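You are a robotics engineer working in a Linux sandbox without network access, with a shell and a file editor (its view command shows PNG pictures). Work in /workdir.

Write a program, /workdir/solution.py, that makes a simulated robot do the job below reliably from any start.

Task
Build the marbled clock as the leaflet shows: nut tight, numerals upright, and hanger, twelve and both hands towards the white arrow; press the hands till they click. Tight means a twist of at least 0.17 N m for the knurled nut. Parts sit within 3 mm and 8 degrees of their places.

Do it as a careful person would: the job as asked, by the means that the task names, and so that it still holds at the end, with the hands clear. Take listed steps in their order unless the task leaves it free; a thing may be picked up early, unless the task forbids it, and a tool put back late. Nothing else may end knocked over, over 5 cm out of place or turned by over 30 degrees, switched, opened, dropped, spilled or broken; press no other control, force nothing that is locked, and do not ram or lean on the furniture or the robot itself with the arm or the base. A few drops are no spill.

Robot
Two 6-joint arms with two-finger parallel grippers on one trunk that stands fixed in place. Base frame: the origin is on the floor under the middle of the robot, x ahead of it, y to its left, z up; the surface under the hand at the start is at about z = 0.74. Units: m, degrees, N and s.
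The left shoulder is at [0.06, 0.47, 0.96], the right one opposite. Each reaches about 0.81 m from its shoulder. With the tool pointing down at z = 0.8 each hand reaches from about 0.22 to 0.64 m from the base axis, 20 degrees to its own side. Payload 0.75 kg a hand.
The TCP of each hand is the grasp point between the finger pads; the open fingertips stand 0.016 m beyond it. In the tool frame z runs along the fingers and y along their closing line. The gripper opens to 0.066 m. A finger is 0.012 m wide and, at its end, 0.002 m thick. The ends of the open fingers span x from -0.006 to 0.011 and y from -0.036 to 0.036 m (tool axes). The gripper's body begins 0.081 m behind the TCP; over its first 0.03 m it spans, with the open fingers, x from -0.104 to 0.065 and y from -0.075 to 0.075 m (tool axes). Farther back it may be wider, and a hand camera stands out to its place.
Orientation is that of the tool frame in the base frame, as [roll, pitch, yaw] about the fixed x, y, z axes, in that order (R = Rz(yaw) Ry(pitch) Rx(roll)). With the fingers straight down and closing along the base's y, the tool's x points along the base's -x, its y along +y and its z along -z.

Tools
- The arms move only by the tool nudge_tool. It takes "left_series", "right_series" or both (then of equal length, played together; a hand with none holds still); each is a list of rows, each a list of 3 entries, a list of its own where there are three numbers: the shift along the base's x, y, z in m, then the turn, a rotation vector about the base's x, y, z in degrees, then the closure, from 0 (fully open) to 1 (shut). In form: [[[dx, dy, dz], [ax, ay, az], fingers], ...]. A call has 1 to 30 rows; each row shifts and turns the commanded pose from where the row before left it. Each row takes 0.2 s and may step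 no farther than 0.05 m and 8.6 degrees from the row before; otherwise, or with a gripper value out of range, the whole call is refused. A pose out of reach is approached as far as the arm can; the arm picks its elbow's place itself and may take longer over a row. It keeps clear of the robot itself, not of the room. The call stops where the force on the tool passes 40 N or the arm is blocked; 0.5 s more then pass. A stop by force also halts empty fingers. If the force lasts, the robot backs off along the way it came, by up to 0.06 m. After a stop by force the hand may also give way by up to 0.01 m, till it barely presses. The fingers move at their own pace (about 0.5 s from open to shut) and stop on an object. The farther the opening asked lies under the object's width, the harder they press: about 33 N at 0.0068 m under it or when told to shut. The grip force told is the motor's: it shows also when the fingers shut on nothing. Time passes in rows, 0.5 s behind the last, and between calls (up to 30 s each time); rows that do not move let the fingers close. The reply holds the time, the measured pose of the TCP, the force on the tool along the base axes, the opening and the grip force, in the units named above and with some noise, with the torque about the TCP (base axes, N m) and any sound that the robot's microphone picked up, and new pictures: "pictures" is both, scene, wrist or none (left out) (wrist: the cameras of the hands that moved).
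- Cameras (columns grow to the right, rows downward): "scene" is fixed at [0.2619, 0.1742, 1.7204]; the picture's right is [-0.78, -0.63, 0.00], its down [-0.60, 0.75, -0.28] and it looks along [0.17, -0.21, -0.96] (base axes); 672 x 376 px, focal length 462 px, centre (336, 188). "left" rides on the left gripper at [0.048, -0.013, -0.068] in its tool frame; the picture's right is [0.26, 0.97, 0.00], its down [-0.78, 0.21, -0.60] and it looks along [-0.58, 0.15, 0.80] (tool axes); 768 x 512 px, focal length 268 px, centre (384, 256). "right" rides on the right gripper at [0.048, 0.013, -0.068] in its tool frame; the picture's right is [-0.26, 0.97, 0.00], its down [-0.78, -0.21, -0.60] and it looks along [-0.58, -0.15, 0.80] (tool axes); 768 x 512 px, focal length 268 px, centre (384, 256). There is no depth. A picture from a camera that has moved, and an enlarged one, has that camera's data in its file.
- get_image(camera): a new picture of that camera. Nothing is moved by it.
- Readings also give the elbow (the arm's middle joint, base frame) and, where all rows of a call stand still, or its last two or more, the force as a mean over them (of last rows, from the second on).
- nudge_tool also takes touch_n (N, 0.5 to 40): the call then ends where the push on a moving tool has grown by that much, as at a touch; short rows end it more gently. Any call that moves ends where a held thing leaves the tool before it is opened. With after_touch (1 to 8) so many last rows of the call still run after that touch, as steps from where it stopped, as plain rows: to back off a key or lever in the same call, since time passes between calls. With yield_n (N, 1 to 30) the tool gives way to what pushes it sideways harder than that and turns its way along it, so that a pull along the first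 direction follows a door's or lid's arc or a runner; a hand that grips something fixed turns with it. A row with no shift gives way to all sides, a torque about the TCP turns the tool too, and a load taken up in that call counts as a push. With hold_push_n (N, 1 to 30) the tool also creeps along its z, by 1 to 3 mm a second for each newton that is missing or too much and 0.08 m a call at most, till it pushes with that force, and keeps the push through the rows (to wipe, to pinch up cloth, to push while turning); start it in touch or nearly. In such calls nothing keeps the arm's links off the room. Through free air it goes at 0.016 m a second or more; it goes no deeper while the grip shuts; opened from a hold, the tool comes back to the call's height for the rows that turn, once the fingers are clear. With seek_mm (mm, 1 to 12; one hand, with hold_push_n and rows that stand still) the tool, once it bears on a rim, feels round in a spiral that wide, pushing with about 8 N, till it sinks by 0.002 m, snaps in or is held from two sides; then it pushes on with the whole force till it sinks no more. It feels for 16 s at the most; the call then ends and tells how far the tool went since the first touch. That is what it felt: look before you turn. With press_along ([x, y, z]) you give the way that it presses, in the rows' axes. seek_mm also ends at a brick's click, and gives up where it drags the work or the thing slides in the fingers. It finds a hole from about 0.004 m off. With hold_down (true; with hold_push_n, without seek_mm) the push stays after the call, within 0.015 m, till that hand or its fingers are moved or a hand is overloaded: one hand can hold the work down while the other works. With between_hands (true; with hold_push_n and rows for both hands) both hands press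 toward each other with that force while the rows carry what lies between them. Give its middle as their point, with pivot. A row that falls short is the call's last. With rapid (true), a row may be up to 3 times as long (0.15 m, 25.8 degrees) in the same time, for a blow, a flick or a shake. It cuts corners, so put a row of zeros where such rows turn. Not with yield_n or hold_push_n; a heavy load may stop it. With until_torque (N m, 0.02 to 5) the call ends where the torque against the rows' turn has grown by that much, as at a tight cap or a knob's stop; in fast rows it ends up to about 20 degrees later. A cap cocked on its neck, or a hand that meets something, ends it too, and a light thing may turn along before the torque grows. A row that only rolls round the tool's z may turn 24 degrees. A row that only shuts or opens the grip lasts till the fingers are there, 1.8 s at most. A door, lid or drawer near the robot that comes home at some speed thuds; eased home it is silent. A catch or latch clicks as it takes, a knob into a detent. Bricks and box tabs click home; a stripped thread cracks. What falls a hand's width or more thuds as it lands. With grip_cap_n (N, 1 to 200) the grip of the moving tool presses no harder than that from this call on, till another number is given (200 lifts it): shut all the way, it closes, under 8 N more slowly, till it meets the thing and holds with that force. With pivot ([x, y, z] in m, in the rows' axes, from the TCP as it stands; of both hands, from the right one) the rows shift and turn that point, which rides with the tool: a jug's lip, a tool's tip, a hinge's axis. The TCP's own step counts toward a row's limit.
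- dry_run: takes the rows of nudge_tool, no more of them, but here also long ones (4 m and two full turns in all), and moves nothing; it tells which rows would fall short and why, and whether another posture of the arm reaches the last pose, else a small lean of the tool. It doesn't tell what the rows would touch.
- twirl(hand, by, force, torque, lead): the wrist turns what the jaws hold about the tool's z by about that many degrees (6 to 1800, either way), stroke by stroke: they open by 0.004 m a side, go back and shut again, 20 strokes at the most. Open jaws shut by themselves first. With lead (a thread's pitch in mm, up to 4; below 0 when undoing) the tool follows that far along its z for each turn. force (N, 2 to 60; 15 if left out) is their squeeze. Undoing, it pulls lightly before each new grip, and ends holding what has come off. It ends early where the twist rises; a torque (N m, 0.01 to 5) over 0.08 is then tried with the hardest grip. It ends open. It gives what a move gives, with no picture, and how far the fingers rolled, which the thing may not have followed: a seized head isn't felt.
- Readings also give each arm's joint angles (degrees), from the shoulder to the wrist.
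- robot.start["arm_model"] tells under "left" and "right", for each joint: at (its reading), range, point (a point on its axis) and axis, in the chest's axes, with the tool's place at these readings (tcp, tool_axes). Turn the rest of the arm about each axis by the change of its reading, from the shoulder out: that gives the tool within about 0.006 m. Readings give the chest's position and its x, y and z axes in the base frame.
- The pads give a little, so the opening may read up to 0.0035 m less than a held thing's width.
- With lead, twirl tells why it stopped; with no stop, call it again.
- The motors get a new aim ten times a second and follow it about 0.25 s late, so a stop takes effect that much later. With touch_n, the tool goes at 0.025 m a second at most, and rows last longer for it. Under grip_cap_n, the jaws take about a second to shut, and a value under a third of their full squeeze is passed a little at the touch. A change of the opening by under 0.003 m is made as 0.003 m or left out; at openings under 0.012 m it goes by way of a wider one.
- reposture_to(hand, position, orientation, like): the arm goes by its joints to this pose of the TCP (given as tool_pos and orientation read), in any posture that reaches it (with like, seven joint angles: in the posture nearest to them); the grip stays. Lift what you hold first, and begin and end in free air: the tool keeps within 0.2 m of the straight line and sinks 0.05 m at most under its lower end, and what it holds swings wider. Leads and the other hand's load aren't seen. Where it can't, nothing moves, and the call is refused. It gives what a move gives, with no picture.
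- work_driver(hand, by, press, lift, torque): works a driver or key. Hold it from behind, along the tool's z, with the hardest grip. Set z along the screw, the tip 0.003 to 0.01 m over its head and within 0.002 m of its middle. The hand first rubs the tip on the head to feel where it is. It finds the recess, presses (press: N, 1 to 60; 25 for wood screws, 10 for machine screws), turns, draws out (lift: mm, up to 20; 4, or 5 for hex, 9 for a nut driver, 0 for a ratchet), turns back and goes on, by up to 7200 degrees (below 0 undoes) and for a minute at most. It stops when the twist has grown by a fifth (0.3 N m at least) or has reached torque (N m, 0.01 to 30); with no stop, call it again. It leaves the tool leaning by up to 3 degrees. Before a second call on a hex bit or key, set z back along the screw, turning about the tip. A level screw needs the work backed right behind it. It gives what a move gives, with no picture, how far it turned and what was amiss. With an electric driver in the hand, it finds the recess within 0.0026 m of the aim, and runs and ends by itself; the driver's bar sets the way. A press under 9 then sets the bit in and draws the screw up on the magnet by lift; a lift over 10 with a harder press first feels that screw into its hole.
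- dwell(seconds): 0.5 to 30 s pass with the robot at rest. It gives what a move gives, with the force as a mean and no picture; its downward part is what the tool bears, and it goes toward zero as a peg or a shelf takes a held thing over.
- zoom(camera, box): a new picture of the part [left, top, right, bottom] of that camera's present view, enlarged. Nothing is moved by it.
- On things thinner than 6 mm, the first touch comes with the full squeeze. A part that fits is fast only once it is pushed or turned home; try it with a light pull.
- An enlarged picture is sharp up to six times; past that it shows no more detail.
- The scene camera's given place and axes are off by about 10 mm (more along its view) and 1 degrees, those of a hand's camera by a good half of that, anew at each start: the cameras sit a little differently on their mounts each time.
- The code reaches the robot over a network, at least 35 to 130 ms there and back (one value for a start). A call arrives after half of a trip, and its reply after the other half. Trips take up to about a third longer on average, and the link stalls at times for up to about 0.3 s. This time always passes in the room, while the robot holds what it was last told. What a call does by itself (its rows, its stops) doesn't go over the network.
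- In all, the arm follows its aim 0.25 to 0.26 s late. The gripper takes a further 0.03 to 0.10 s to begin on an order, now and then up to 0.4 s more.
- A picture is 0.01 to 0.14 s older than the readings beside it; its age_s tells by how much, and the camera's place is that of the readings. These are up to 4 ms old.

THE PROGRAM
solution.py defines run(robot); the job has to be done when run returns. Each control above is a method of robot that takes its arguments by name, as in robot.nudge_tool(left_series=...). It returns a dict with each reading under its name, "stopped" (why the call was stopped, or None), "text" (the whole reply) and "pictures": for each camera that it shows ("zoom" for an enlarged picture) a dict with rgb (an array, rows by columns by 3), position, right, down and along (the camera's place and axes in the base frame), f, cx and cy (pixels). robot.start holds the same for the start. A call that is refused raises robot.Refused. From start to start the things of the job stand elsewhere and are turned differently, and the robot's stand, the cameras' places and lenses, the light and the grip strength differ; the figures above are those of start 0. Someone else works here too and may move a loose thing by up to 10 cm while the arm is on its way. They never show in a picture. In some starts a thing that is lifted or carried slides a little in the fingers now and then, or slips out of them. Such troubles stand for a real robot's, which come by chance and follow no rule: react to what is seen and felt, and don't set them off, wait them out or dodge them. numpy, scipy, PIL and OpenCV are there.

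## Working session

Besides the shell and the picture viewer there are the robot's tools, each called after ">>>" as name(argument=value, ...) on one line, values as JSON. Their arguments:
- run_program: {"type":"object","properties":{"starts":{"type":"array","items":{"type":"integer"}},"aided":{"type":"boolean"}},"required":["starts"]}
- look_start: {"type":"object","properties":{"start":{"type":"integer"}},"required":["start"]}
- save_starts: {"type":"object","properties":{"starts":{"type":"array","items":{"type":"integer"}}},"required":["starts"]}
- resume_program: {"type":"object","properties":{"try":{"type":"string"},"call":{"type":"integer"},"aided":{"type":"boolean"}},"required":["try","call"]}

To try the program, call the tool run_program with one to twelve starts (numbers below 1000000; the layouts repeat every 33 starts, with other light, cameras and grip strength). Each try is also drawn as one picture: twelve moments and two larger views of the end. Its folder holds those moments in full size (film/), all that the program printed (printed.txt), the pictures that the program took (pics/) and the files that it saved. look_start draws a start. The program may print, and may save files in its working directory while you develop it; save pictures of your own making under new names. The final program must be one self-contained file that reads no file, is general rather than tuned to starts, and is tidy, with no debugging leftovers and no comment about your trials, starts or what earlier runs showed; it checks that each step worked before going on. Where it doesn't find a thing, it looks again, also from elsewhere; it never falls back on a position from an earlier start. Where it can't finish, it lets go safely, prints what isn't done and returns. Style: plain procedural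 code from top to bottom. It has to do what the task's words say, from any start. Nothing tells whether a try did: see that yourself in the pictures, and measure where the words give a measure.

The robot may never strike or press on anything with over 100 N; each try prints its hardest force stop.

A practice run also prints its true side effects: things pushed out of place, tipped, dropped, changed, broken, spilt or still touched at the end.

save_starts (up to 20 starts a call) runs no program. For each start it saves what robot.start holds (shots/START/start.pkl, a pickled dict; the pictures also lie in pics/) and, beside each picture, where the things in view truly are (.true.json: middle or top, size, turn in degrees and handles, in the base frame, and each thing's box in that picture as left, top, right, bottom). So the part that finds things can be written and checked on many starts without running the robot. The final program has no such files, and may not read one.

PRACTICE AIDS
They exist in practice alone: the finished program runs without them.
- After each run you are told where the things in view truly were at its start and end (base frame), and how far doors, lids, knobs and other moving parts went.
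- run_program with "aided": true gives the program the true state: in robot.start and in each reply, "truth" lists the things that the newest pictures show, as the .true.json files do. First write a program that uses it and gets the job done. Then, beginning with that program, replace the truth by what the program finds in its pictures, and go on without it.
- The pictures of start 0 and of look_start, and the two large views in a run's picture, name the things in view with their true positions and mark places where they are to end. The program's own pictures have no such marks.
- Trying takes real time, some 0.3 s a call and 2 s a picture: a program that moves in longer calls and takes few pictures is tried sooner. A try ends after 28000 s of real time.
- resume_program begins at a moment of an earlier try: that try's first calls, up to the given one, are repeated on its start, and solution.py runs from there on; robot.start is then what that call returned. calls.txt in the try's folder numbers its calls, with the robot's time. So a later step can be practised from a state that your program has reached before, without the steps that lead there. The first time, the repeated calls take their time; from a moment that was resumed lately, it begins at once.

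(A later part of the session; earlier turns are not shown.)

```bash
cd /workdir && grep -h "FAST\|fast" runs/046_*/notes.txt | cut -c8-120 | awk '{ if ($1=="fast") printf "%s | ", $0; else print }' | head -60; echo; sed -n '/STEP face/,$p' runs/046_start108/notes.txt | cut -c1-220 | head -70
```

```text
fast [  0.21  -0.19 783.31  -0.03  -0.08  -1.02] | FAST BEFORE False
fast [  0.06   0.37 787.18  -0.47   0.08  -1.02] | FAST AFTER True
fast [  0.18  -0.19 783.07  -0.31  -0.31  -1.02] | FAST BEFORE False
fast [ -0.65   0.07 783.72  -0.93  -0.68  -1.01] | FAST AFTER False
fast [  0.01  -0.1  781.98   0.26   0.92  -0.26] | FAST BEFORE False
fast [  0.23   0.41 785.83  -0.16   1.34  -0.26] | FAST AFTER True
fast [ -0.25   0.53 781.92  -0.14   0.42  -0.26] | FAST BEFORE False
fast [ -0.41   0.76 784.88  -0.29   0.38  -0.26] | FAST AFTER True
fast [ -0.76  -0.28 781.59   0.25   0.22   0.86] | FAST BEFORE False
fast [ -0.95  -0.67 785.76  -0.21   0.42   0.86] | FAST AFTER True
fast [ -1.19   0.51 781.69  -0.59  -0.27   0.86] | FAST BEFORE False
fast [ -0.39   0.52 786.43  -0.76  -0.11   0.86] | FAST AFTER True
fast [ -0.12  -0.06 781.91  -0.02  -0.4    2.45] | FAST BEFORE False
fast [ -0.24  -0.43 782.41   0.4    0.13   2.45] | FAST AFTER False
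fast [  0.24  -0.78 781.75   0.52   0.13   2.45] | FAST BEFORE False
fast [  0.12  -1.06 783.83   1.1   -0.21   2.45] | FAST AFTER False
fast [ -0.95   1.46 781.74  -0.65  -0.02  -2.6 ] | FAST BEFORE False
fast [ -1.09   1.53 782.82  -0.97  -0.43  -2.59] | FAST AFTER False
fast [ -0.79   1.06 781.94  -0.47  -0.49  -2.59] | FAST BEFORE False
fast [ -1.38   0.22 783.89  -0.82  -0.92  -2.59] | FAST AFTER False
fast [  0.49  -0.58 781.8    0.73   0.08   2.05] | FAST BEFORE False
fast [  0.03  -1.01 782.12   0.1    0.55   2.05] | FAST AFTER False
fast [  0.25   0.28 781.92  -0.4   -0.37   2.05] | FAST BEFORE False
fast [ -0.13   0.8  784.63   0.67  -0.29   2.05] | FAST AFTER True
fast [ -0.24   0.3  781.76  -0.29  -0.05   2.57] | FAST BEFORE False
fast [ -0.62   0.7  783.08  -0.85   0.2    2.57] | FAST AFTER False
fast [ -0.74  -0.55 781.9   -0.14   0.13   2.57] | FAST BEFORE False
fast [ -0.59  -0.42 784.28   0.61   0.04   2.57] | FAST AFTER False
fast [  0.17  -1.02 781.86   0.33  -0.02   1.26] | FAST BEFORE False
fast [ -0.21   0.37 781.9    0.07   0.28   1.26] | fast [ -0.61   0.16 781.98   0.25  -0.44   1.26] | FAST BEFORE False
fast [ -0.77   0.36 784.35   0.12  -0.06   1.26] | FAST AFTER False
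fast [ -0.42   0.52 781.87  -0.27  -0.32   1.26] | FAST BEFORE False
fast [ -1.26   0.81 785.13  -0.44  -0.69   1.26] | FAST AFTER True
fast [ -0.86   1.46 782.64  -0.22   0.02  -0.73] | FAST BEFORE False
fast [ -0.88   1.55 783.3   -0.44  -0.22  -0.73] | FAST AFTER False
fast [ -0.86   1.64 782.11  -0.46  -0.13  -0.73] | FAST BEFORE False
fast [ -1.06   1.55 783.47  -0.86  -0.12  -0.73] | FAST AFTER False
fast [ -0.02   0.69 782.1   -0.1   -0.07  -1.03] | FAST BEFORE False
fast [ -0.53   0.53 786.45  -0.86   0.05  -1.03] | FAST AFTER True
fast [ -0.24   1.1  782.06  -0.25  -0.38  -1.03] | FAST BEFORE False
fast [ -0.53   0.8  784.73   0.46  -0.    -1.03] | FAST AFTER True

 412.2 STEP face True ('movement', array([  0.,   0., 780.]), 0.0, 0) ('hanger', array([  0.,  -1., 770.]), 0.0, 0) ('face', array([  0.,  -1., 778.]), 1.0, 0) ('face', array([  0.,  -1., 778.]), 1.0, 0)
 412.2 CHECKPOINT face call 274
 412.2 plan nut right total inf lean 44.29 G [  4.45   0.   -12.77] [ 0. -1. -0.]
 412.2 plan nut right total inf lean 44.29 G [  4.45   0.   -12.77] [ 0. -1. -0.]
 412.2 plan nut right total 17.87 lean 40.0 G [-17.05  -2.32   2.62] [ 0.18 -0.93  0.33]
 430.6 pic 90 right pick_nut
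 430.6 calib right 30 1.0 [-0.26  0.08  0.04 -0.01  0.   -0.06] 0.09 0.84 False
 430.6 pic 91 right pick_nut
 430.6 again nut [-0.01  0.05 -0.14 -0.34 -0.47  0.13] 0.95 0.99
 440.2 picked nut miss [ 0.15 -0.51 -0.18] opening 0.0 q [  40.36   65.84   45.53  -18.97   32.59 -149.6 ]
 447.7 pic 92 right inspect_nut
 447.7 calib right 117 0.97 [ 0.27  0.05 -0.09 -0.04  0.05 -0.  ] 0.27 0.64 False
 447.7 pic 93 right inspect_nut
 450.0 pic 94 right inspect_nut
 450.0 calib right 103 0.99 [-0.23 -0.35 -0.15  0.02  0.05  0.02] 0.62 0.48 False
 450.0 pic 95 right inspect_nut
 450.0 search nut [192.79 -64.81 744.52] tilt 0.0 outline 0.92 share 0.92 gap 0.79 0.95 1.4
 450.0 plan nut right total inf lean -5.0 G [  4.45   0.   -12.77] [ 0. -1. -0.]
 450.0 plan nut right total inf lean -5.0 G [  4.45   0.   -12.77] [ 0. -1. -0.]
 450.0 plan nut right total inf lean -55.0 G [ 6.94  0.96 12.84] [ 0.14 -0.99  0.  ]
 450.0 plan drag nut right inf 8.47 [20.  0.  0.] 0.0 -45
 457.5 pic 96 right inspect_nut
 457.5 calib right 140 1.0 [-0.16  0.19  0.03 -0.08  0.02 -0.06] 0.77 0.46 False
 457.5 pic 97 right inspect_nut
 459.8 pic 98 right inspect_nut
 459.8 calib right 97 0.99 [-0.15 -0.22  0.18  0.06  0.06  0.02] 0.76 0.45 False
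 459.8 pic 99 right inspect_nut
 459.8 search nut [192.74 -64.86 744.51] tilt 0.0 outline 0.95 share 0.93 gap -0.25 0.94 1.41
 459.8 plan nut right total inf lean -5.0 G [  4.45   0.   -12.77] [ 0. -1. -0.]
 459.8 plan nut right total inf lean -5.0 G [  4.45   0.   -12.77] [ 0. -1. -0.]
 459.8 plan nut right total inf lean -55.0 G [ 6.93  1.   12.84] [ 0.14 -0.99 -0.  ]
 459.8 plan drag nut right inf 9.23 [20.  0.  0.] 0.0 -45
 467.3 pic 100 right inspect_nut
 467.3 calib right 142 1.0 [ 0.05  0.17  0.31 -0.02 -0.06 -0.03] 0.7 0.45 False
 467.3 pic 101 right inspect_nut
 469.7 pic 102 right inspect_nut
 469.7 calib right 95 1.0 [ 0.01 -0.18 -0.05  0.04  0.05  0.07] 0.61 0.44 False
 469.7 pic 103 right inspect_nut
 469.7 search nut [192.82 -64.65 744.52] tilt 0.0 outline 0.93 share 0.94 gap 0.23 0.93 1.4
 469.7 plan nut right total inf lean -5.0 G [  4.45   0.   -12.77] [ 0. -1. -0.]
 469.7 plan nut right total inf lean -5.0 G [  4.45   0.   -12.77] [ 0. -1. -0.]
 469.7 plan nut right total inf lean -55.0 G [ 6.93  1.01 12.84] [ 0.14 -0.99 -0.  ]
 469.7 plan drag nut right inf 10.92 [20.  0.  0.] 0.0 -45
 476.9 pic 104 right inspect_nut
 476.9 calib right 143 1.0 [ 0.2   0.06  0.12 -0.05 -0.04 -0.06] 0.51 0.44 False
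 476.9 pic 105 right inspect_nut
 479.2 pic 106 right inspect_nut
 479.2 calib right 96 1.0 [-0.11 -0.26  0.01  0.04  0.04  0.04] 0.5 0.44 False
 479.2 pic 107 right inspect_nut
 479.2 search nut [192.69 -64.61 744.52] tilt 0.0 outline 0.93 share 0.92 gap 0.73 0.94 1.4
 479.2 plan nut right total inf lean -5.0 G [  4.45   0.   -12.77] [ 0. -1. -0.]
 479.2 plan nut right total inf lean -5.0 G [  4.45   0.   -12.77] [ 0. -1. -0.]
 479.2 plan nut right total inf lean -55.0 G [ 6.93  1.01 12.84] [ 0.14 -0.99 -0.  ]
 479.2 plan drag nut right inf 10.84 [20.  0.  0.] 0.0 -45
 486.1 pic 108 right inspect_nut
 486.1 calib right 141 1.0 [ 0.29  0.27  0.1  -0.06 -0.04 -0.07] 1.07 0.44 False
 486.1 pic 109 right inspect_nut
 488.5 pic 110 right inspect_nut
 488.5 calib right 92 0.99 [ 0.1  -0.27  0.08  0.04  0.09  0.05] 1.14 0.43 False
 488.5 pic 111 right inspect_nut
 488.5 search nut [192.84 -64.7  744.51] tilt 0.0 outline 0.94 share 0.95 gap 0.37 0.95 1.42
 488.5 plan nut right total inf lean -5.0 G [  4.45   0.   -12.77] [ 0. -1. -0.]
 488.5 plan nut right total inf lean -5.0 G [  4.45   0.   -12.77] [ 0. -1. -0.]
 488.5 plan nut right total inf lean -55.0 G [ 6.93  1.01 12.84] [ 0.14 -0.99 -0.  ]
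 488.5 plan drag nut right inf 9.57 [20.  0.  0.] 0.0 -45
 496.4 pic 112 right inspect_nut
 496.4 calib right 145 1.0 [ 0.13  0.03 -0.05 -0.06 -0.06 -0.04] 0.4 0.43 False
 496.4 pic 113 right inspect_nut
 498.7 pic 114 right inspect_nut
 498.7 calib right 95 1.0 [-0.02 -0.18 -0.13  0.06  0.07  0.01] 0.74 0.43 False
```

```bash
cd /workdir && grep -v "lower\|pic " runs/046_start112/notes.txt | cut -c1-200 | sed -n '/STEP washer/,$p' | head -120
```

```text
 285.0 STEP washer True ('movement', array([ -1.,  -1., 780.]), 0.0, 0) ('hanger', array([ -0.99,  -1.49, 770.  ]), 2.0, 0) ('face', array([  0., 205., 786.]), 25.0, 0) ('washer', array([  0.,   0., 7
 285.0 CHECKPOINT washer call 188
 288.5 calib right 198 0.93 [ 0.2   0.42  0.06 -0.    0.    0.02] 0.49 0.49 False
 291.5 calib right 206 0.88 [-0.57  0.11 -0.28  0.08 -0.01 -0.04] 1.45 0.46 False
 299.9 calib left 240 0.91 [-0.1   0.27 -0.02  0.02  0.02  0.05] 0.1 0.96 False
 303.1 calib left 286 0.94 [ 0.03 -0.18  0.45 -0.12 -0.03 -0.08] 1.29 0.58 False
 303.1 cover six [0. 1. 1. 0.]
 303.1 cover nut [0.09 1.   1.   0.  ]
 303.1 cover twelve [0.   0.56 0.82 0.  ]
 303.1 cover three [1. 0. 1. 1.]
 303.1 cover hour [0.79 0.82 0.07 0.76]
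 303.1 cover nine [1.   0.73 1.   1.  ]
 303.1 cover minute [0.99 0.98 0.   0.96]
 303.1 plan three left total 6.11 lean 25.0 G [ 6.77 -3.91 11.83] [0.5  0.87 0.  ]
 316.0 calib left 32 0.7 [-0.17 -0.07  0.41 -0.06  0.03 -0.04] 0.64 0.63 False
 316.0 again three [-0.06  0.13 -0.6   0.11 -0.21  0.07] 1.0 0.59
 324.9 picked three miss [-0.16 -0.38 -0.05] opening 19.5 q [46.33 37.61 95.49 34.22 53.28 67.33]
 328.0 held three [ 0.09 -0.02 -0.29 -0.2  -0.35 -0.24] outline 1.0 share 0.62 match 0.95 opening 19.5
 328.0 targets three direct inf staged 6.09 True
 331.9 calib left 40 0.91 [-0.34 -0.07 -0.24 -0.02  0.1   0.07] 0.54 0.52 False
 331.9 held three [ 0.08 -0.07 -0.46 -0.1   0.04 -0.29] outline 1.0 share 0.61 match 0.96 opening 19.5
 341.8 calib left 48 0.81 [ 0.32 -0.15 -0.01  0.07  0.05  0.02] 0.83 0.51 False
 344.5 calib left 114 0.79 [ 0.21 -0.12  0.58 -0.15 -0.03 -0.06] 1.84 0.51 False
 344.5 search three [-121.36   45.99  763.51] tilt 0.0 outline 1.0 share 0.84 gap 1.56 0.77 1.34
 344.5 plan nine left total 6.11 lean 15.01 G [ 5.39  3.11 12.54] [-0.5   0.87  0.  ]
 358.0 calib left 73 0.79 [ 0.04 -0.55 -0.05 -0.01  0.04  0.06] 0.75 0.49 False
 358.0 again nine [ 0.23 -0.09  0.96  0.27 -0.08  0.02] 1.0 0.89
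 365.5 picked nine miss [-0.5   0.5  -0.44] opening 19.5 q [ 48.39  41.2   84.75 -15.63  53.01 -90.96]
 368.5 held nine [-0.32 -0.09  0.35  0.18  0.01  0.24] outline 1.0 share 0.83 match 0.96 opening 19.5
 368.5 targets nine direct 0.03 staged 6.08 True
 379.3 calib left 36 1.0 [-0.06 -0.05  0.08  0.02  0.02 -0.02] 0.08 0.48 False
 379.3 held nine [ 0.01  0.    0.05  0.07 -0.07 -0.47] outline 1.0 share 0.81 match 0.96 opening 19.5
 389.9 calib left 68 0.81 [ 0.2  -0.13 -0.3   0.02  0.09 -0.06] 1.11 0.47 False
 392.5 calib left 72 0.73 [-0.74 -0.04 -0.13 -0.08 -0.01 -0.06] 2.2 0.46 False
 392.5 search nine [-119.52  105.4   763.51] tilt 0.0 outline 1.0 share 0.76 gap 1.04 0.74 1.26
 392.5 plan nut left total 6.11 lean 25.0 G [ 0.    7.82 11.83] [-1.  0.  0.]
 400.1 calib left 74 0.77 [-0.64  0.03  0.32 -0.01  0.08  0.  ] 1.28 0.46 False
 400.1 again nut [-0.5  -0.34  0.9  -0.04 -0.06 -0.02] 0.77 0.98
 408.2 picked nut miss [-2.97  0.25 -0.57] opening 23.9 q [ 32.96  50.27  70.83  29.32  45.78 113.35]
 411.3 held nut [-0.14  0.7   0.3   1.96  0.22  0.25] outline 1.0 share 0.97 match 1.0 opening 23.9
 411.3 targets nut direct 0.05 staged 6.11 True
 416.2 calib left 0 0.0 [0. 0. 0. 0. 0. 0.] 0.0 0.46 False
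 416.2 calib left 0 0.0 [0. 0. 0. 0. 0. 0.] 0.0 13.37 True
 416.2 held nut [-0.01 -0.01  0.02 -0.1   0.15 -0.03] outline 0.67 share 0.98 match 1.0 opening 23.9
 426.9 calib left 81 0.88 [ 0.25  0.26  0.18 -0.06  0.08  0.04] 1.22 0.46 False
 429.1 calib left 82 0.78 [-0.14 -0.2  -0.17 -0.03  0.09  0.01] 0.48 0.44 False
 429.1 search nut [-119.96  -77.03  756.53] tilt 0.0 outline 1.0 share 0.88 gap 0.68 0.85 1.38
 429.1 plan hour left total 9.44 lean -5.0 G [ 2.34  0.97 13.88] [-0.38  0.92  0.  ]
 440.5 calib left 175 0.84 [ 0.3   0.25  0.18  0.09 -0.04  0.06] 0.76 0.48 False
 440.5 again hour [ 0.1  -0.17  0.52 -0.14 -0.01 -0.26] 0.91 0.83
 445.4 picked hour miss [1.12 0.91 0.35] opening 14.9 q [57.72 44.32 78.83  3.79 52.49 -3.69]
 448.4 held hour [-0.03  0.    0.65 -0.79 -0.14  0.25] outline 0.98 share 0.87 match 1.0 opening 14.9
 448.4 targets hour direct 2.78 staged 8.77 True
 455.0 calib left 117 0.79 [ 0.12  0.06 -0.06  0.14  0.04  0.03] 0.79 0.49 False
 455.0 held hour [ 0.01  0.01 -0.02 -0.19 -0.08  0.08] outline 0.96 share 0.89 match 1.0 opening 14.9
 465.6 calib left 96 0.8 [ 0.34 -0.18 -0.19  0.12 -0.04  0.11] 1.99 0.45 False
 468.4 calib left 106 0.92 [-0.04 -0.18  0.17 -0.1  -0.02  0.09] 0.8 0.45 False
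 468.4 search hour [119.45 164.6  756.01] tilt 0.0 outline 0.9 share 0.88 gap 0.78 0.89 1.33
 468.4 plan face left total 1.1 lean 35.33 G [-7.45 74.07 10.23] [-0.   -1.    0.07]
 473.4 calib left 90 0.89 [ 0.26  0.45  0.1  -0.06 -0.07  0.02] 1.12 0.45 False
 473.4 face [  0.3  204.67 790.22   0.07   0.07  25.24] 45 33 110
 483.6 picked face miss [ 1.68 -4.07  4.95] opening 12.7 q [ 42.6   16.25 138.28 -72.35  32.97 -41.69]
 486.9 face [ -1.61 206.52 824.54  -6.08  -2.29  24.39] 67 25 119
 486.9 targets face direct 0.44 staged inf True
 490.5 calib left 63 0.61 [-0.35  0.04  0.4   0.05  0.05  0.04] 1.13 0.43 False
 490.5 face [ -2.15   3.73 820.77   0.66   0.13   1.8 ] 61 20 104
 504.5 face [ -0.27  -0.96 782.21   0.09  -0.05   0.67] 61 32 104
 504.5 point 0.83 [ -0.27  -0.96 782.21] 0.11
 511.5 calib left 153 0.73 [-0.13  0.47 -0.04 -0.12  0.08 -0.02] 1.18 0.74 False
 511.5 face [ -0.12  -0.94 781.63   0.55  -0.27   0.81] 95 31 177
 511.5 face [ -0.2   -0.97 781.45   0.54  -0.5    0.94] 94 31 174
 511.5 STEP face True ('movement', array([ -1.,   0., 780.]), 0.0, 0) ('hanger', array([ -1.  ,  -0.24, 770.  ]), 1.0, 0) ('face', array([  0.,  -1., 778.]), 1.0, 0) ('face', array([  0.,  -1., 778.])
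 511.5 CHECKPOINT face call 354
 511.5 plan nut left total 0.06 lean 25.0 G [ 1.36  7.7  11.83] [-0.98  0.17  0.  ]
 528.8 calib left 0 0.0 [0. 0. 0. 0. 0. 0.] 0.0 0.52 False
 528.8 calib left 0 0.0 [0. 0. 0. 0. 0. 0.] 0.0 13.35 True
 528.8 again nut [ 0.78 -0.6   0.08  0.02  0.02 -0.46] 0.0 0.03
 531.9 calib left 51 0.98 [-0.44  0.59  0.25 -0.07  0.06 -0.25] 3.49 0.51 False
 534.6 calib left 52 0.96 [-0.05  0.03  0.3  -0.02  0.02  0.08] 0.57 0.48 False
 534.6 search nut [-86.19 -45.67 795.71] tilt 67.92 outline 0.3 share 0.18 gap 30.45 0.19 -0.52
 537.6 calib left 105 0.95 [ 0.01 -0.06 -0.04 -0.07 -0.02  0.13] 0.89 0.46 False
 540.2 calib left 108 0.98 [-0.09 -0.15 -0.26 -0.01 -0.1   0.05] 1.01 0.46 False
 540.2 try nut [-74.16 -52.75 757.  ] 0.6
 543.0 calib left 44 1.0 [-0.13 -0.01  0.07 -0.02 -0.02 -0.01] 0.13 0.45 False
 545.9 calib left 60 0.94 [-0.1   0.18 -0.46 -0.03 -0.02  0.01] 1.06 0.45 False
 545.9 search nut [-73.61 -50.51 756.51] tilt 0.0 outline 0.61 share 0.65 gap 1.19 0.64 0.96
 545.9 plan nut right total inf lean -5.0 G [  4.45   0.   -12.77] [ 0. -1. -0.]
 545.9 plan nut right total inf lean -5.0 G [  4.45   0.   -12.77] [ 0. -1. -0.]
 545.9 plan nut right total inf lean -55.0 G [ 7.   -0.19 12.84] [-0.03 -1.    0.  ]
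 545.9 plan drag nut right 2.15 0.1 [-41.57  17.22   0.  ] 120.0 15
 566.2 calib right 77 0.99 [ 0.45 -0.34 -0.11 -0.02  0.   -0.03] 0.25 0.82 False
 566.2 again nut [ 0.23 -0.17  0.08 -1.41 -1.24 -0.15] 0.7 0.84
 573.3 drag nut [-41.57  17.22   0.  ] height 0.57 [-6.4 -9.8 11.6]
 582.0 calib right 108 0.96 [-0.26  0.09  0.07 -0.    0.    0.05] 0.08 1.35 False
 584.5 calib right 52 0.98 [-0.08  0.23 -0.07 -0.06  0.03 -0.06] 0.41 0.54 False
 584.5 search nut [-73.53 -49.98 756.52] tilt 0.0 outline 0.71 share 0.8 gap 1.03 0.79 1.15
 584.5 plan nut right total inf lean -5.0 G [  4.45   0.   -12.77] [ 0. -1. -0.]
 584.5 plan nut right total inf lean -5.0 G [  4.45   0.   -12.77] [ 0. -1. -0.]
 584.5 plan nut right total inf lean -55.0 G [ 7.   -0.13 12.84] [-0.02 -1.   -0.  ]
 584.5 plan drag nut right 2.57 0.51 [-31.82 -31.82   0.  ] 120.0 15
 593.8 calib right 76 0.97 [ 0.51 -0.29  0.13 -0.02 -0.02  0.01] 0.74 0.53 False
 593.8 again nut [-0.17 -0.49 -0.11 -1.29 -0.36  0.37] 0.81 0.77
 599.6 drag nut [-31.82 -31.82   0.  ] height 0.6 [-5.  -7.6 11. ]
 607.9 calib right 111 0.96 [-0.3  -0.02  0.02  0.08 -0.02 -0.04] 0.29 1.33 False
 610.6 calib right 80 0.94 [ 0.41  0.47  0.34 -0.06 -0.07  0.02] 1.38 0.54 False
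 610.6 search nut [-74.26 -52.77 760.79] tilt 21.54 outline 0.57 share 0.31 gap 2.73 0.28 0.58
 613.7 calib right 123 0.98 [ 0.05  0.   -0.23 -0.05  0.1   0.11] 1.26 0.49 False
 615.9 calib right 77 0.97 [ 0.07 -0.01  0.13 -0.02 -0.02 -0.02] 0.1 0.48 False
 615.9 try nut [-123.5    49.42  757.  ] 0.41
 619.1 calib right 67 0.97 [ 0.51 -0.33  0.03  0.05  0.01  0.02] 1.12 0.48 False
 621.5 calib right 41 0.98 [ 0.21 -0.06 -0.05  0.01  0.02  0.04] 0.23 0.47 False
 621.5 search nut [-121.53   47.24  761.68] tilt 28.15 outline 0.49 share 0.34 gap -4.94 0.29 0.49
 621.5 try nut [-76.39 -60.23 786.  ] 1.51
 624.9 calib right 97 0.98 [-0.24  0.06 -0.33 -0.04  0.03 -0.06] 0.82 0.45 False
 627.3 calib right 66 0.99 [ 0.12 -0.    0.21 -0.08 -0.02  0.01] 0.53 0.44 False
 627.3 search nut [-72.71 -50.35 756.52] tilt 0.0 outline 0.89 share 0.79 gap 0.74 0.8 1.23
 627.3 plan nut right total inf lean -5.0 G [  4.45   0.   -12.77] [ 0. -1. -0.]
 627.3 plan nut right total inf lean -5.0 G [  4.45   0.   -12.77] [ 0. -1. -0.]
 627.3 plan nut right total inf lean -55.0 G [ 7.    0.16 12.84] [ 0.02 -1.    0.  ]
 627.3 plan drag nut right 5.12 1.06 [-20.   0.   0.] 90.0 15
```

```bash
cd /workdir && grep  "drag\|search\|pick_nut" runs/046_start112/notes.txt | cut -c1-200 | sed -n '5,200p'; cat dev/show.py dev/lib.py
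```

```text
 163.9 search nut [-104.75   28.12  756.5 ] tilt 0.0 outline 0.38 share 0.26 gap 1.14 0.25 0.44
 163.9 search three [-105.89   27.04  763.51] tilt 0.0 outline 1.0 share 0.8 gap 0.96 0.77 1.3
 163.9 search nine [-105.89   27.04  763.51] tilt 0.0 outline 1.0 share 0.79 gap 0.96 0.77 1.29
 171.7 search nut [ 25.79  77.72 760.09] tilt 18.13 outline 0.59 share 0.37 gap -2.4 0.38 0.66
 171.7 search nine [ 24.21  76.06 763.52] tilt 0.01 outline 1.0 share 0.83 gap 0.26 0.81 1.33
 178.8 search nut [104.47  34.34 756.51] tilt 0.0 outline 1.0 share 0.9 gap -0.11 0.88 1.4
 186.0 search minute [ -68.17 -136.02  757.5 ] tilt 0.03 outline 0.99 share 0.74 gap 0.49 0.67 1.24
 191.5 search hour [-73.82 -26.84 756.01] tilt 0.0 outline 0.91 share 0.95 gap 0.75 0.95 1.4
 344.5 search three [-121.36   45.99  763.51] tilt 0.0 outline 1.0 share 0.84 gap 1.56 0.77 1.34
 392.5 search nine [-119.52  105.4   763.51] tilt 0.0 outline 1.0 share 0.76 gap 1.04 0.74 1.26
 400.1 pic 93 left pick_nut
 400.1 pic 94 left pick_nut
 429.1 search nut [-119.96  -77.03  756.53] tilt 0.0 outline 1.0 share 0.88 gap 0.68 0.85 1.38
 468.4 search hour [119.45 164.6  756.01] tilt 0.0 outline 0.9 share 0.88 gap 0.78 0.89 1.33
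 528.8 pic 117 left pick_nut
 528.8 pic 118 left pick_nut
 534.6 search nut [-86.19 -45.67 795.71] tilt 67.92 outline 0.3 share 0.18 gap 30.45 0.19 -0.52
 545.9 search nut [-73.61 -50.51 756.51] tilt 0.0 outline 0.61 share 0.65 gap 1.19 0.64 0.96
 545.9 plan drag nut right 2.15 0.1 [-41.57  17.22   0.  ] 120.0 15
 566.2 pic 129 right pick_nut
 566.2 pic 130 right pick_nut
 573.3 drag nut [-41.57  17.22   0.  ] height 0.57 [-6.4 -9.8 11.6]
 584.5 search nut [-73.53 -49.98 756.52] tilt 0.0 outline 0.71 share 0.8 gap 1.03 0.79 1.15
 584.5 plan drag nut right 2.57 0.51 [-31.82 -31.82   0.  ] 120.0 15
 593.8 pic 135 right pick_nut
 593.8 pic 136 right pick_nut
 599.6 drag nut [-31.82 -31.82   0.  ] height 0.6 [-5.  -7.6 11. ]
 610.6 search nut [-74.26 -52.77 760.79] tilt 21.54 outline 0.57 share 0.31 gap 2.73 0.28 0.58
 621.5 search nut [-121.53   47.24  761.68] tilt 28.15 outline 0.49 share 0.34 gap -4.94 0.29 0.49
 627.3 search nut [-72.71 -50.35 756.52] tilt 0.0 outline 0.89 share 0.79 gap 0.74 0.8 1.23
 627.3 plan drag nut right 5.12 1.06 [-20.   0.   0.] 90.0 15
 636.4 pic 151 right pick_nut
 636.4 pic 152 right pick_nut
 643.6 drag nut [-20.   0.   0.] height 0.87 [-0.6 -2.6  9.1]
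 653.3 search nut [-70.95 -49.8  751.65] tilt 43.47 outline 0.46 share 0.21 gap -12.15 0.26 0.16
 663.7 search nut [-121.83   49.01  760.91] tilt 22.91 outline 0.49 share 0.22 gap -1.69 0.22 0.46
 669.5 search nut [-72.59 -51.52 756.52] tilt 0.0 outline 0.93 share 0.81 gap 0.68 0.8 1.27
 669.5 plan drag nut right 2.79 0.74 [-41.57 -17.22   0.  ] 120.0 15
 679.2 pic 167 right pick_nut
 679.2 pic 168 right pick_nut
 686.3 drag nut [-41.57 -17.22   0.  ] height 0.4 [-3.6 -4.1  8. ]
 697.3 search nut [-72.87 -51.98 756.52] tilt 0.0 outline 0.89 share 0.77 gap 0.57 0.75 1.22
 697.3 plan drag nut right 2.13 0.08 [-17.22 -41.57   0.  ] 120.0 15
 704.8 pic 173 right pick_nut
 704.8 pic 174 right pick_nut
 711.4 drag nut [-17.22 -41.57   0.  ] height 0.66 [-7.1 -9.8  8.4]
 722.6 search nut [-72.87 -52.26 756.52] tilt 0.0 outline 0.84 share 0.74 gap 1.1 0.72 1.16
 722.6 plan drag nut right 2.15 0.09 [-41.57  17.22   0.  ] 120.0 15
 730.1 pic 179 right pick_nut
 730.1 pic 180 right pick_nut
 737.2 drag nut [-41.57  17.22   0.  ] height 0.3 [0.  1.4 7.9]
 748.4 search nut [-74.99 -51.06 756.52] tilt 0.0 outline 0.76 share 0.75 gap 0.76 0.79 1.15
 748.4 plan drag nut right 3.41 1.36 [ -0. -45.   0.] 110.0 15
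 755.8 pic 185 right pick_nut
 755.8 pic 186 right pick_nut
 762.9 drag nut [ -0. -45.   0.] height 1.09 [ -7.7 -12.7   9.9]
 773.9 search nut [-75.14 -51.89 756.52] tilt 0.0 outline 0.97 share 0.86 gap 0.79 0.83 1.34
 773.9 plan drag nut right 2.35 0.29 [-18.48  -7.65   0.  ] 110.0 15
 781.7 pic 191 right pick_nut
 781.7 pic 192 right pick_nut
 788.9 drag nut [-18.48  -7.65   0.  ] height 1.03 [2.  3.2 9.4]
 798.1 search nut [-75.21 -51.79 756.53] tilt 0.0 outline 0.71 share 0.75 gap 0.77 0.9 1.18
 798.1 plan drag nut right 2.18 0.13 [-41.57 -17.22   0.  ] 110.0 15
 805.9 pic 197 right pick_nut
 805.9 pic 198 right pick_nut
 811.4 drag nut [-41.57 -17.22   0.  ] height 1.11 [-2.1 -5.5  9.5]
 822.3 search nut [-75.59 -52.08 756.53] tilt 0.0 outline 0.92 share 0.91 gap 0.57 0.87 1.38
 822.3 plan drag nut right 2.2 0.14 [-45.   0.   0.] 100.0 15
 830.0 pic 203 right pick_nut
 830.0 pic 204 right pick_nut
 836.6 drag nut [-45.   0.   0.] height 0.9 [-1.2 -2.  10.2]
 847.2 search nut [-74.84 -52.24 756.53] tilt 0.0 outline 0.66 share 0.89 gap 1.43 0.82 1.22
 847.2 plan drag nut right 2.57 0.51 [-45.   0.   0.] 110.0 15
 854.7 pic 209 right pick_nut
 854.7 pic 210 right pick_nut
 860.4 drag nut [-45.   0.   0.] height 1.04 [ -7.6 -13.7   9.8]
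 871.3 search nut [-75.26 -52.72 756.53] tilt 0.0 outline 0.77 share 0.87 gap 0.46 0.84 1.25
exec(open('/workdir/dev/lib.py').read())
# show.py rundir ncols scale ids...
d=sys.argv[1];ids=[]
for a in sys.argv[4:]:
    p=[int(x) for x in a.split(':')];ids+=p if len(p)==1 else list(range(p[0],p[1]+1,p[2] if len(p)>2 else 1))
sc=float(sys.argv[3])
save('a.png',tile([label(cv2.resize(load(f'{d}/v{i:03d}.pkl')['rgb'],None,fx=sc,fy=sc,interpolation=cv2.INTER_AREA),i) for i in ids if os.path.exists(f'{d}/v{i:03d}.pkl')],int(sys.argv[2])))
import glob, os, sys, json
exec(''.join(open(f).read() for f in sorted(glob.glob('/workdir/src/p[0-9]*.py'))+['/workdir/src/dev_hooks.py']))
VERB=[False]
def note(*a):
    if VERB[0]: print(*[round(float(x), 2) if isinstance(x, (float, np.floating)) else x for x in a])
def load(f,state=True):
    d=pickle.load(open(f,'rb'))
    if state:
        STATE.update(leaflet=(shift(185,0,TABLE),330),random=np.random.default_rng(0));STATE.update(d['STATE']);ARM.update(d['ARM']);WORLD.clear();WORLD.update(d['WORLD']);DEV['truth']=d['truth']
    if 'view' not in d: return d
    v=d['view'];v['rgb']=cv2.imdecode(d['png'],1)[...,::-1].astype(np.float32);v['hidden']=np.zeros(v['rgb'].shape[:2],np.uint8)
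    if v['hand']!='scene': hide_fingers(v,v['hand'])
    v['truth']=d['truth'];v.setdefault('held',None);return v
def save(f,im): cv2.imwrite('/workdir/pics/'+f,np.clip(im,0,255).astype(np.uint8)[...,::-1])
def tile(ims,nc,sc=1):
    h=max(i.shape[0] for i in ims);w=max(i.shape[1] for i in ims)
    W=np.zeros((h*((len(ims)+nc-1)//nc),w*nc,3),np.float32)
    for k,i in enumerate(ims): W[k//nc*h:k//nc*h+i.shape[0],k%nc*w:k%nc*w+i.shape[1]]=i if i.ndim==3 else i[...,None]
    return W if sc==1 else cv2.resize(W,None,fx=sc,fy=sc,interpolation=cv2.INTER_AREA if sc<1 else cv2.INTER_CUBIC)
def dots(im,uv,col=(255,0,255),r=1.0,k=1):
    for u,v in np.reshape(uv,(-1,2)):
        if abs(u)<3000 and abs(v)<3000: cv2.circle(im,(int(((u+.5)*k-.5)*16),int(((v+.5)*k-.5)*16)),int(r*16),col,-1,cv2.LINE_AA,4)
    return im
def label(im,t,col=(255,255,0)):
    im=np.ascontiguousarray(np.clip(im,0,255).astype(np.uint8));cv2.putText(im,str(t),(3,14),0,0.45,(0,0,0),3,cv2.LINE_AA);cv2.putText(im,str(t),(3,14),0,0.45,col,1,cv2.LINE_AA);return im
def flat(view,T,x0,x1,y0,y1,k=8,grid=5):
    """resample the plane z=0 of frame T; x to the right, y up"""
    xs=x0+(np.arange((x1-x0)*k)+.5)/k;ys=y1-(np.arange((y1-y0)*k)+.5)/k
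    X=np.stack(np.broadcast_arrays(xs[None,:],ys[:,None],0.),-1)
    im=np.ascontiguousarray(np.clip(sample(view['rgb'],project(view,apply(T,X))),0,255).astype(np.uint8))
    if grid:
        o=im.copy()
        for x in range(int(np.ceil(x0/grid))*grid,x1,grid):
            cv2.line(o,(int((x-x0)*k),0),(int((x-x0)*k),9999),(0,255,255),1)
            if x%(2*grid)==0: cv2.putText(im,str(x),(int((x-x0)*k)+1,10),0,.35,(255,255,0),1);cv2.putText(o,str(x),(int((x-x0)*k)+1,10),0,.35,(255,255,0),1)
        for y in range(int(np.ceil(y0/grid))*grid,y1,grid):
            cv2.line(o,(0,int((y1-y)*k)),(9999,int((y1-y)*k)),(0,255,255),1)
            if y%(2*grid)==0: cv2.putText(im,str(y),(0,int((y1-y)*k)-1),0,.35,(255,255,0),1);cv2.putText(o,str(y),(0,int((y1-y)*k)-1),0,.35,(255,255,0),1)
        im=cv2.addWeighted(im,.65,o,.35,0)
    return im

def draw(view,name,T,size=200,mm=None,mask=None):
    """crop about a part with its model's edges"""
    k=pixels_per_mm(view,T[:3,3]);mm=mm or (70 if PARTS[name]['kind'] in('plate','pointer') else 42)
    c=project(view,apply(T,np.vstack(PARTS[name]['bodies']).max(0)/2+np.vstack(PARTS[name]['bodies']).min(0)/2));z=size/(mm*k)
    M=np.array([[z,0,size/2-z*c[0]],[0,z,size/2-z*c[1]]])
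    src=view['rgb'] if mask is None else view['rgb']*(.4+.6*mask[...,None])
    im=np.ascontiguousarray(cv2.warpAffine(blur(src,max(.01,.4/z)),M,(size,size)).astype(np.uint8))
    cam=inverse(T)@view['camera'];P=np.vstack([outline(view,PARTS[name]['bodies'],cam,1.5*k)[0],face_rims(name,cam[:3,3])[::2,:3]])
    dots(im,project(view,P,cam)*z+M[:,2],(255,0,255),.7)
    dots(im,project(view,np.array([[6,0,PARTS[name]['half']]]),cam)*z+M[:,2],(0,0,255),2)
    return im
```

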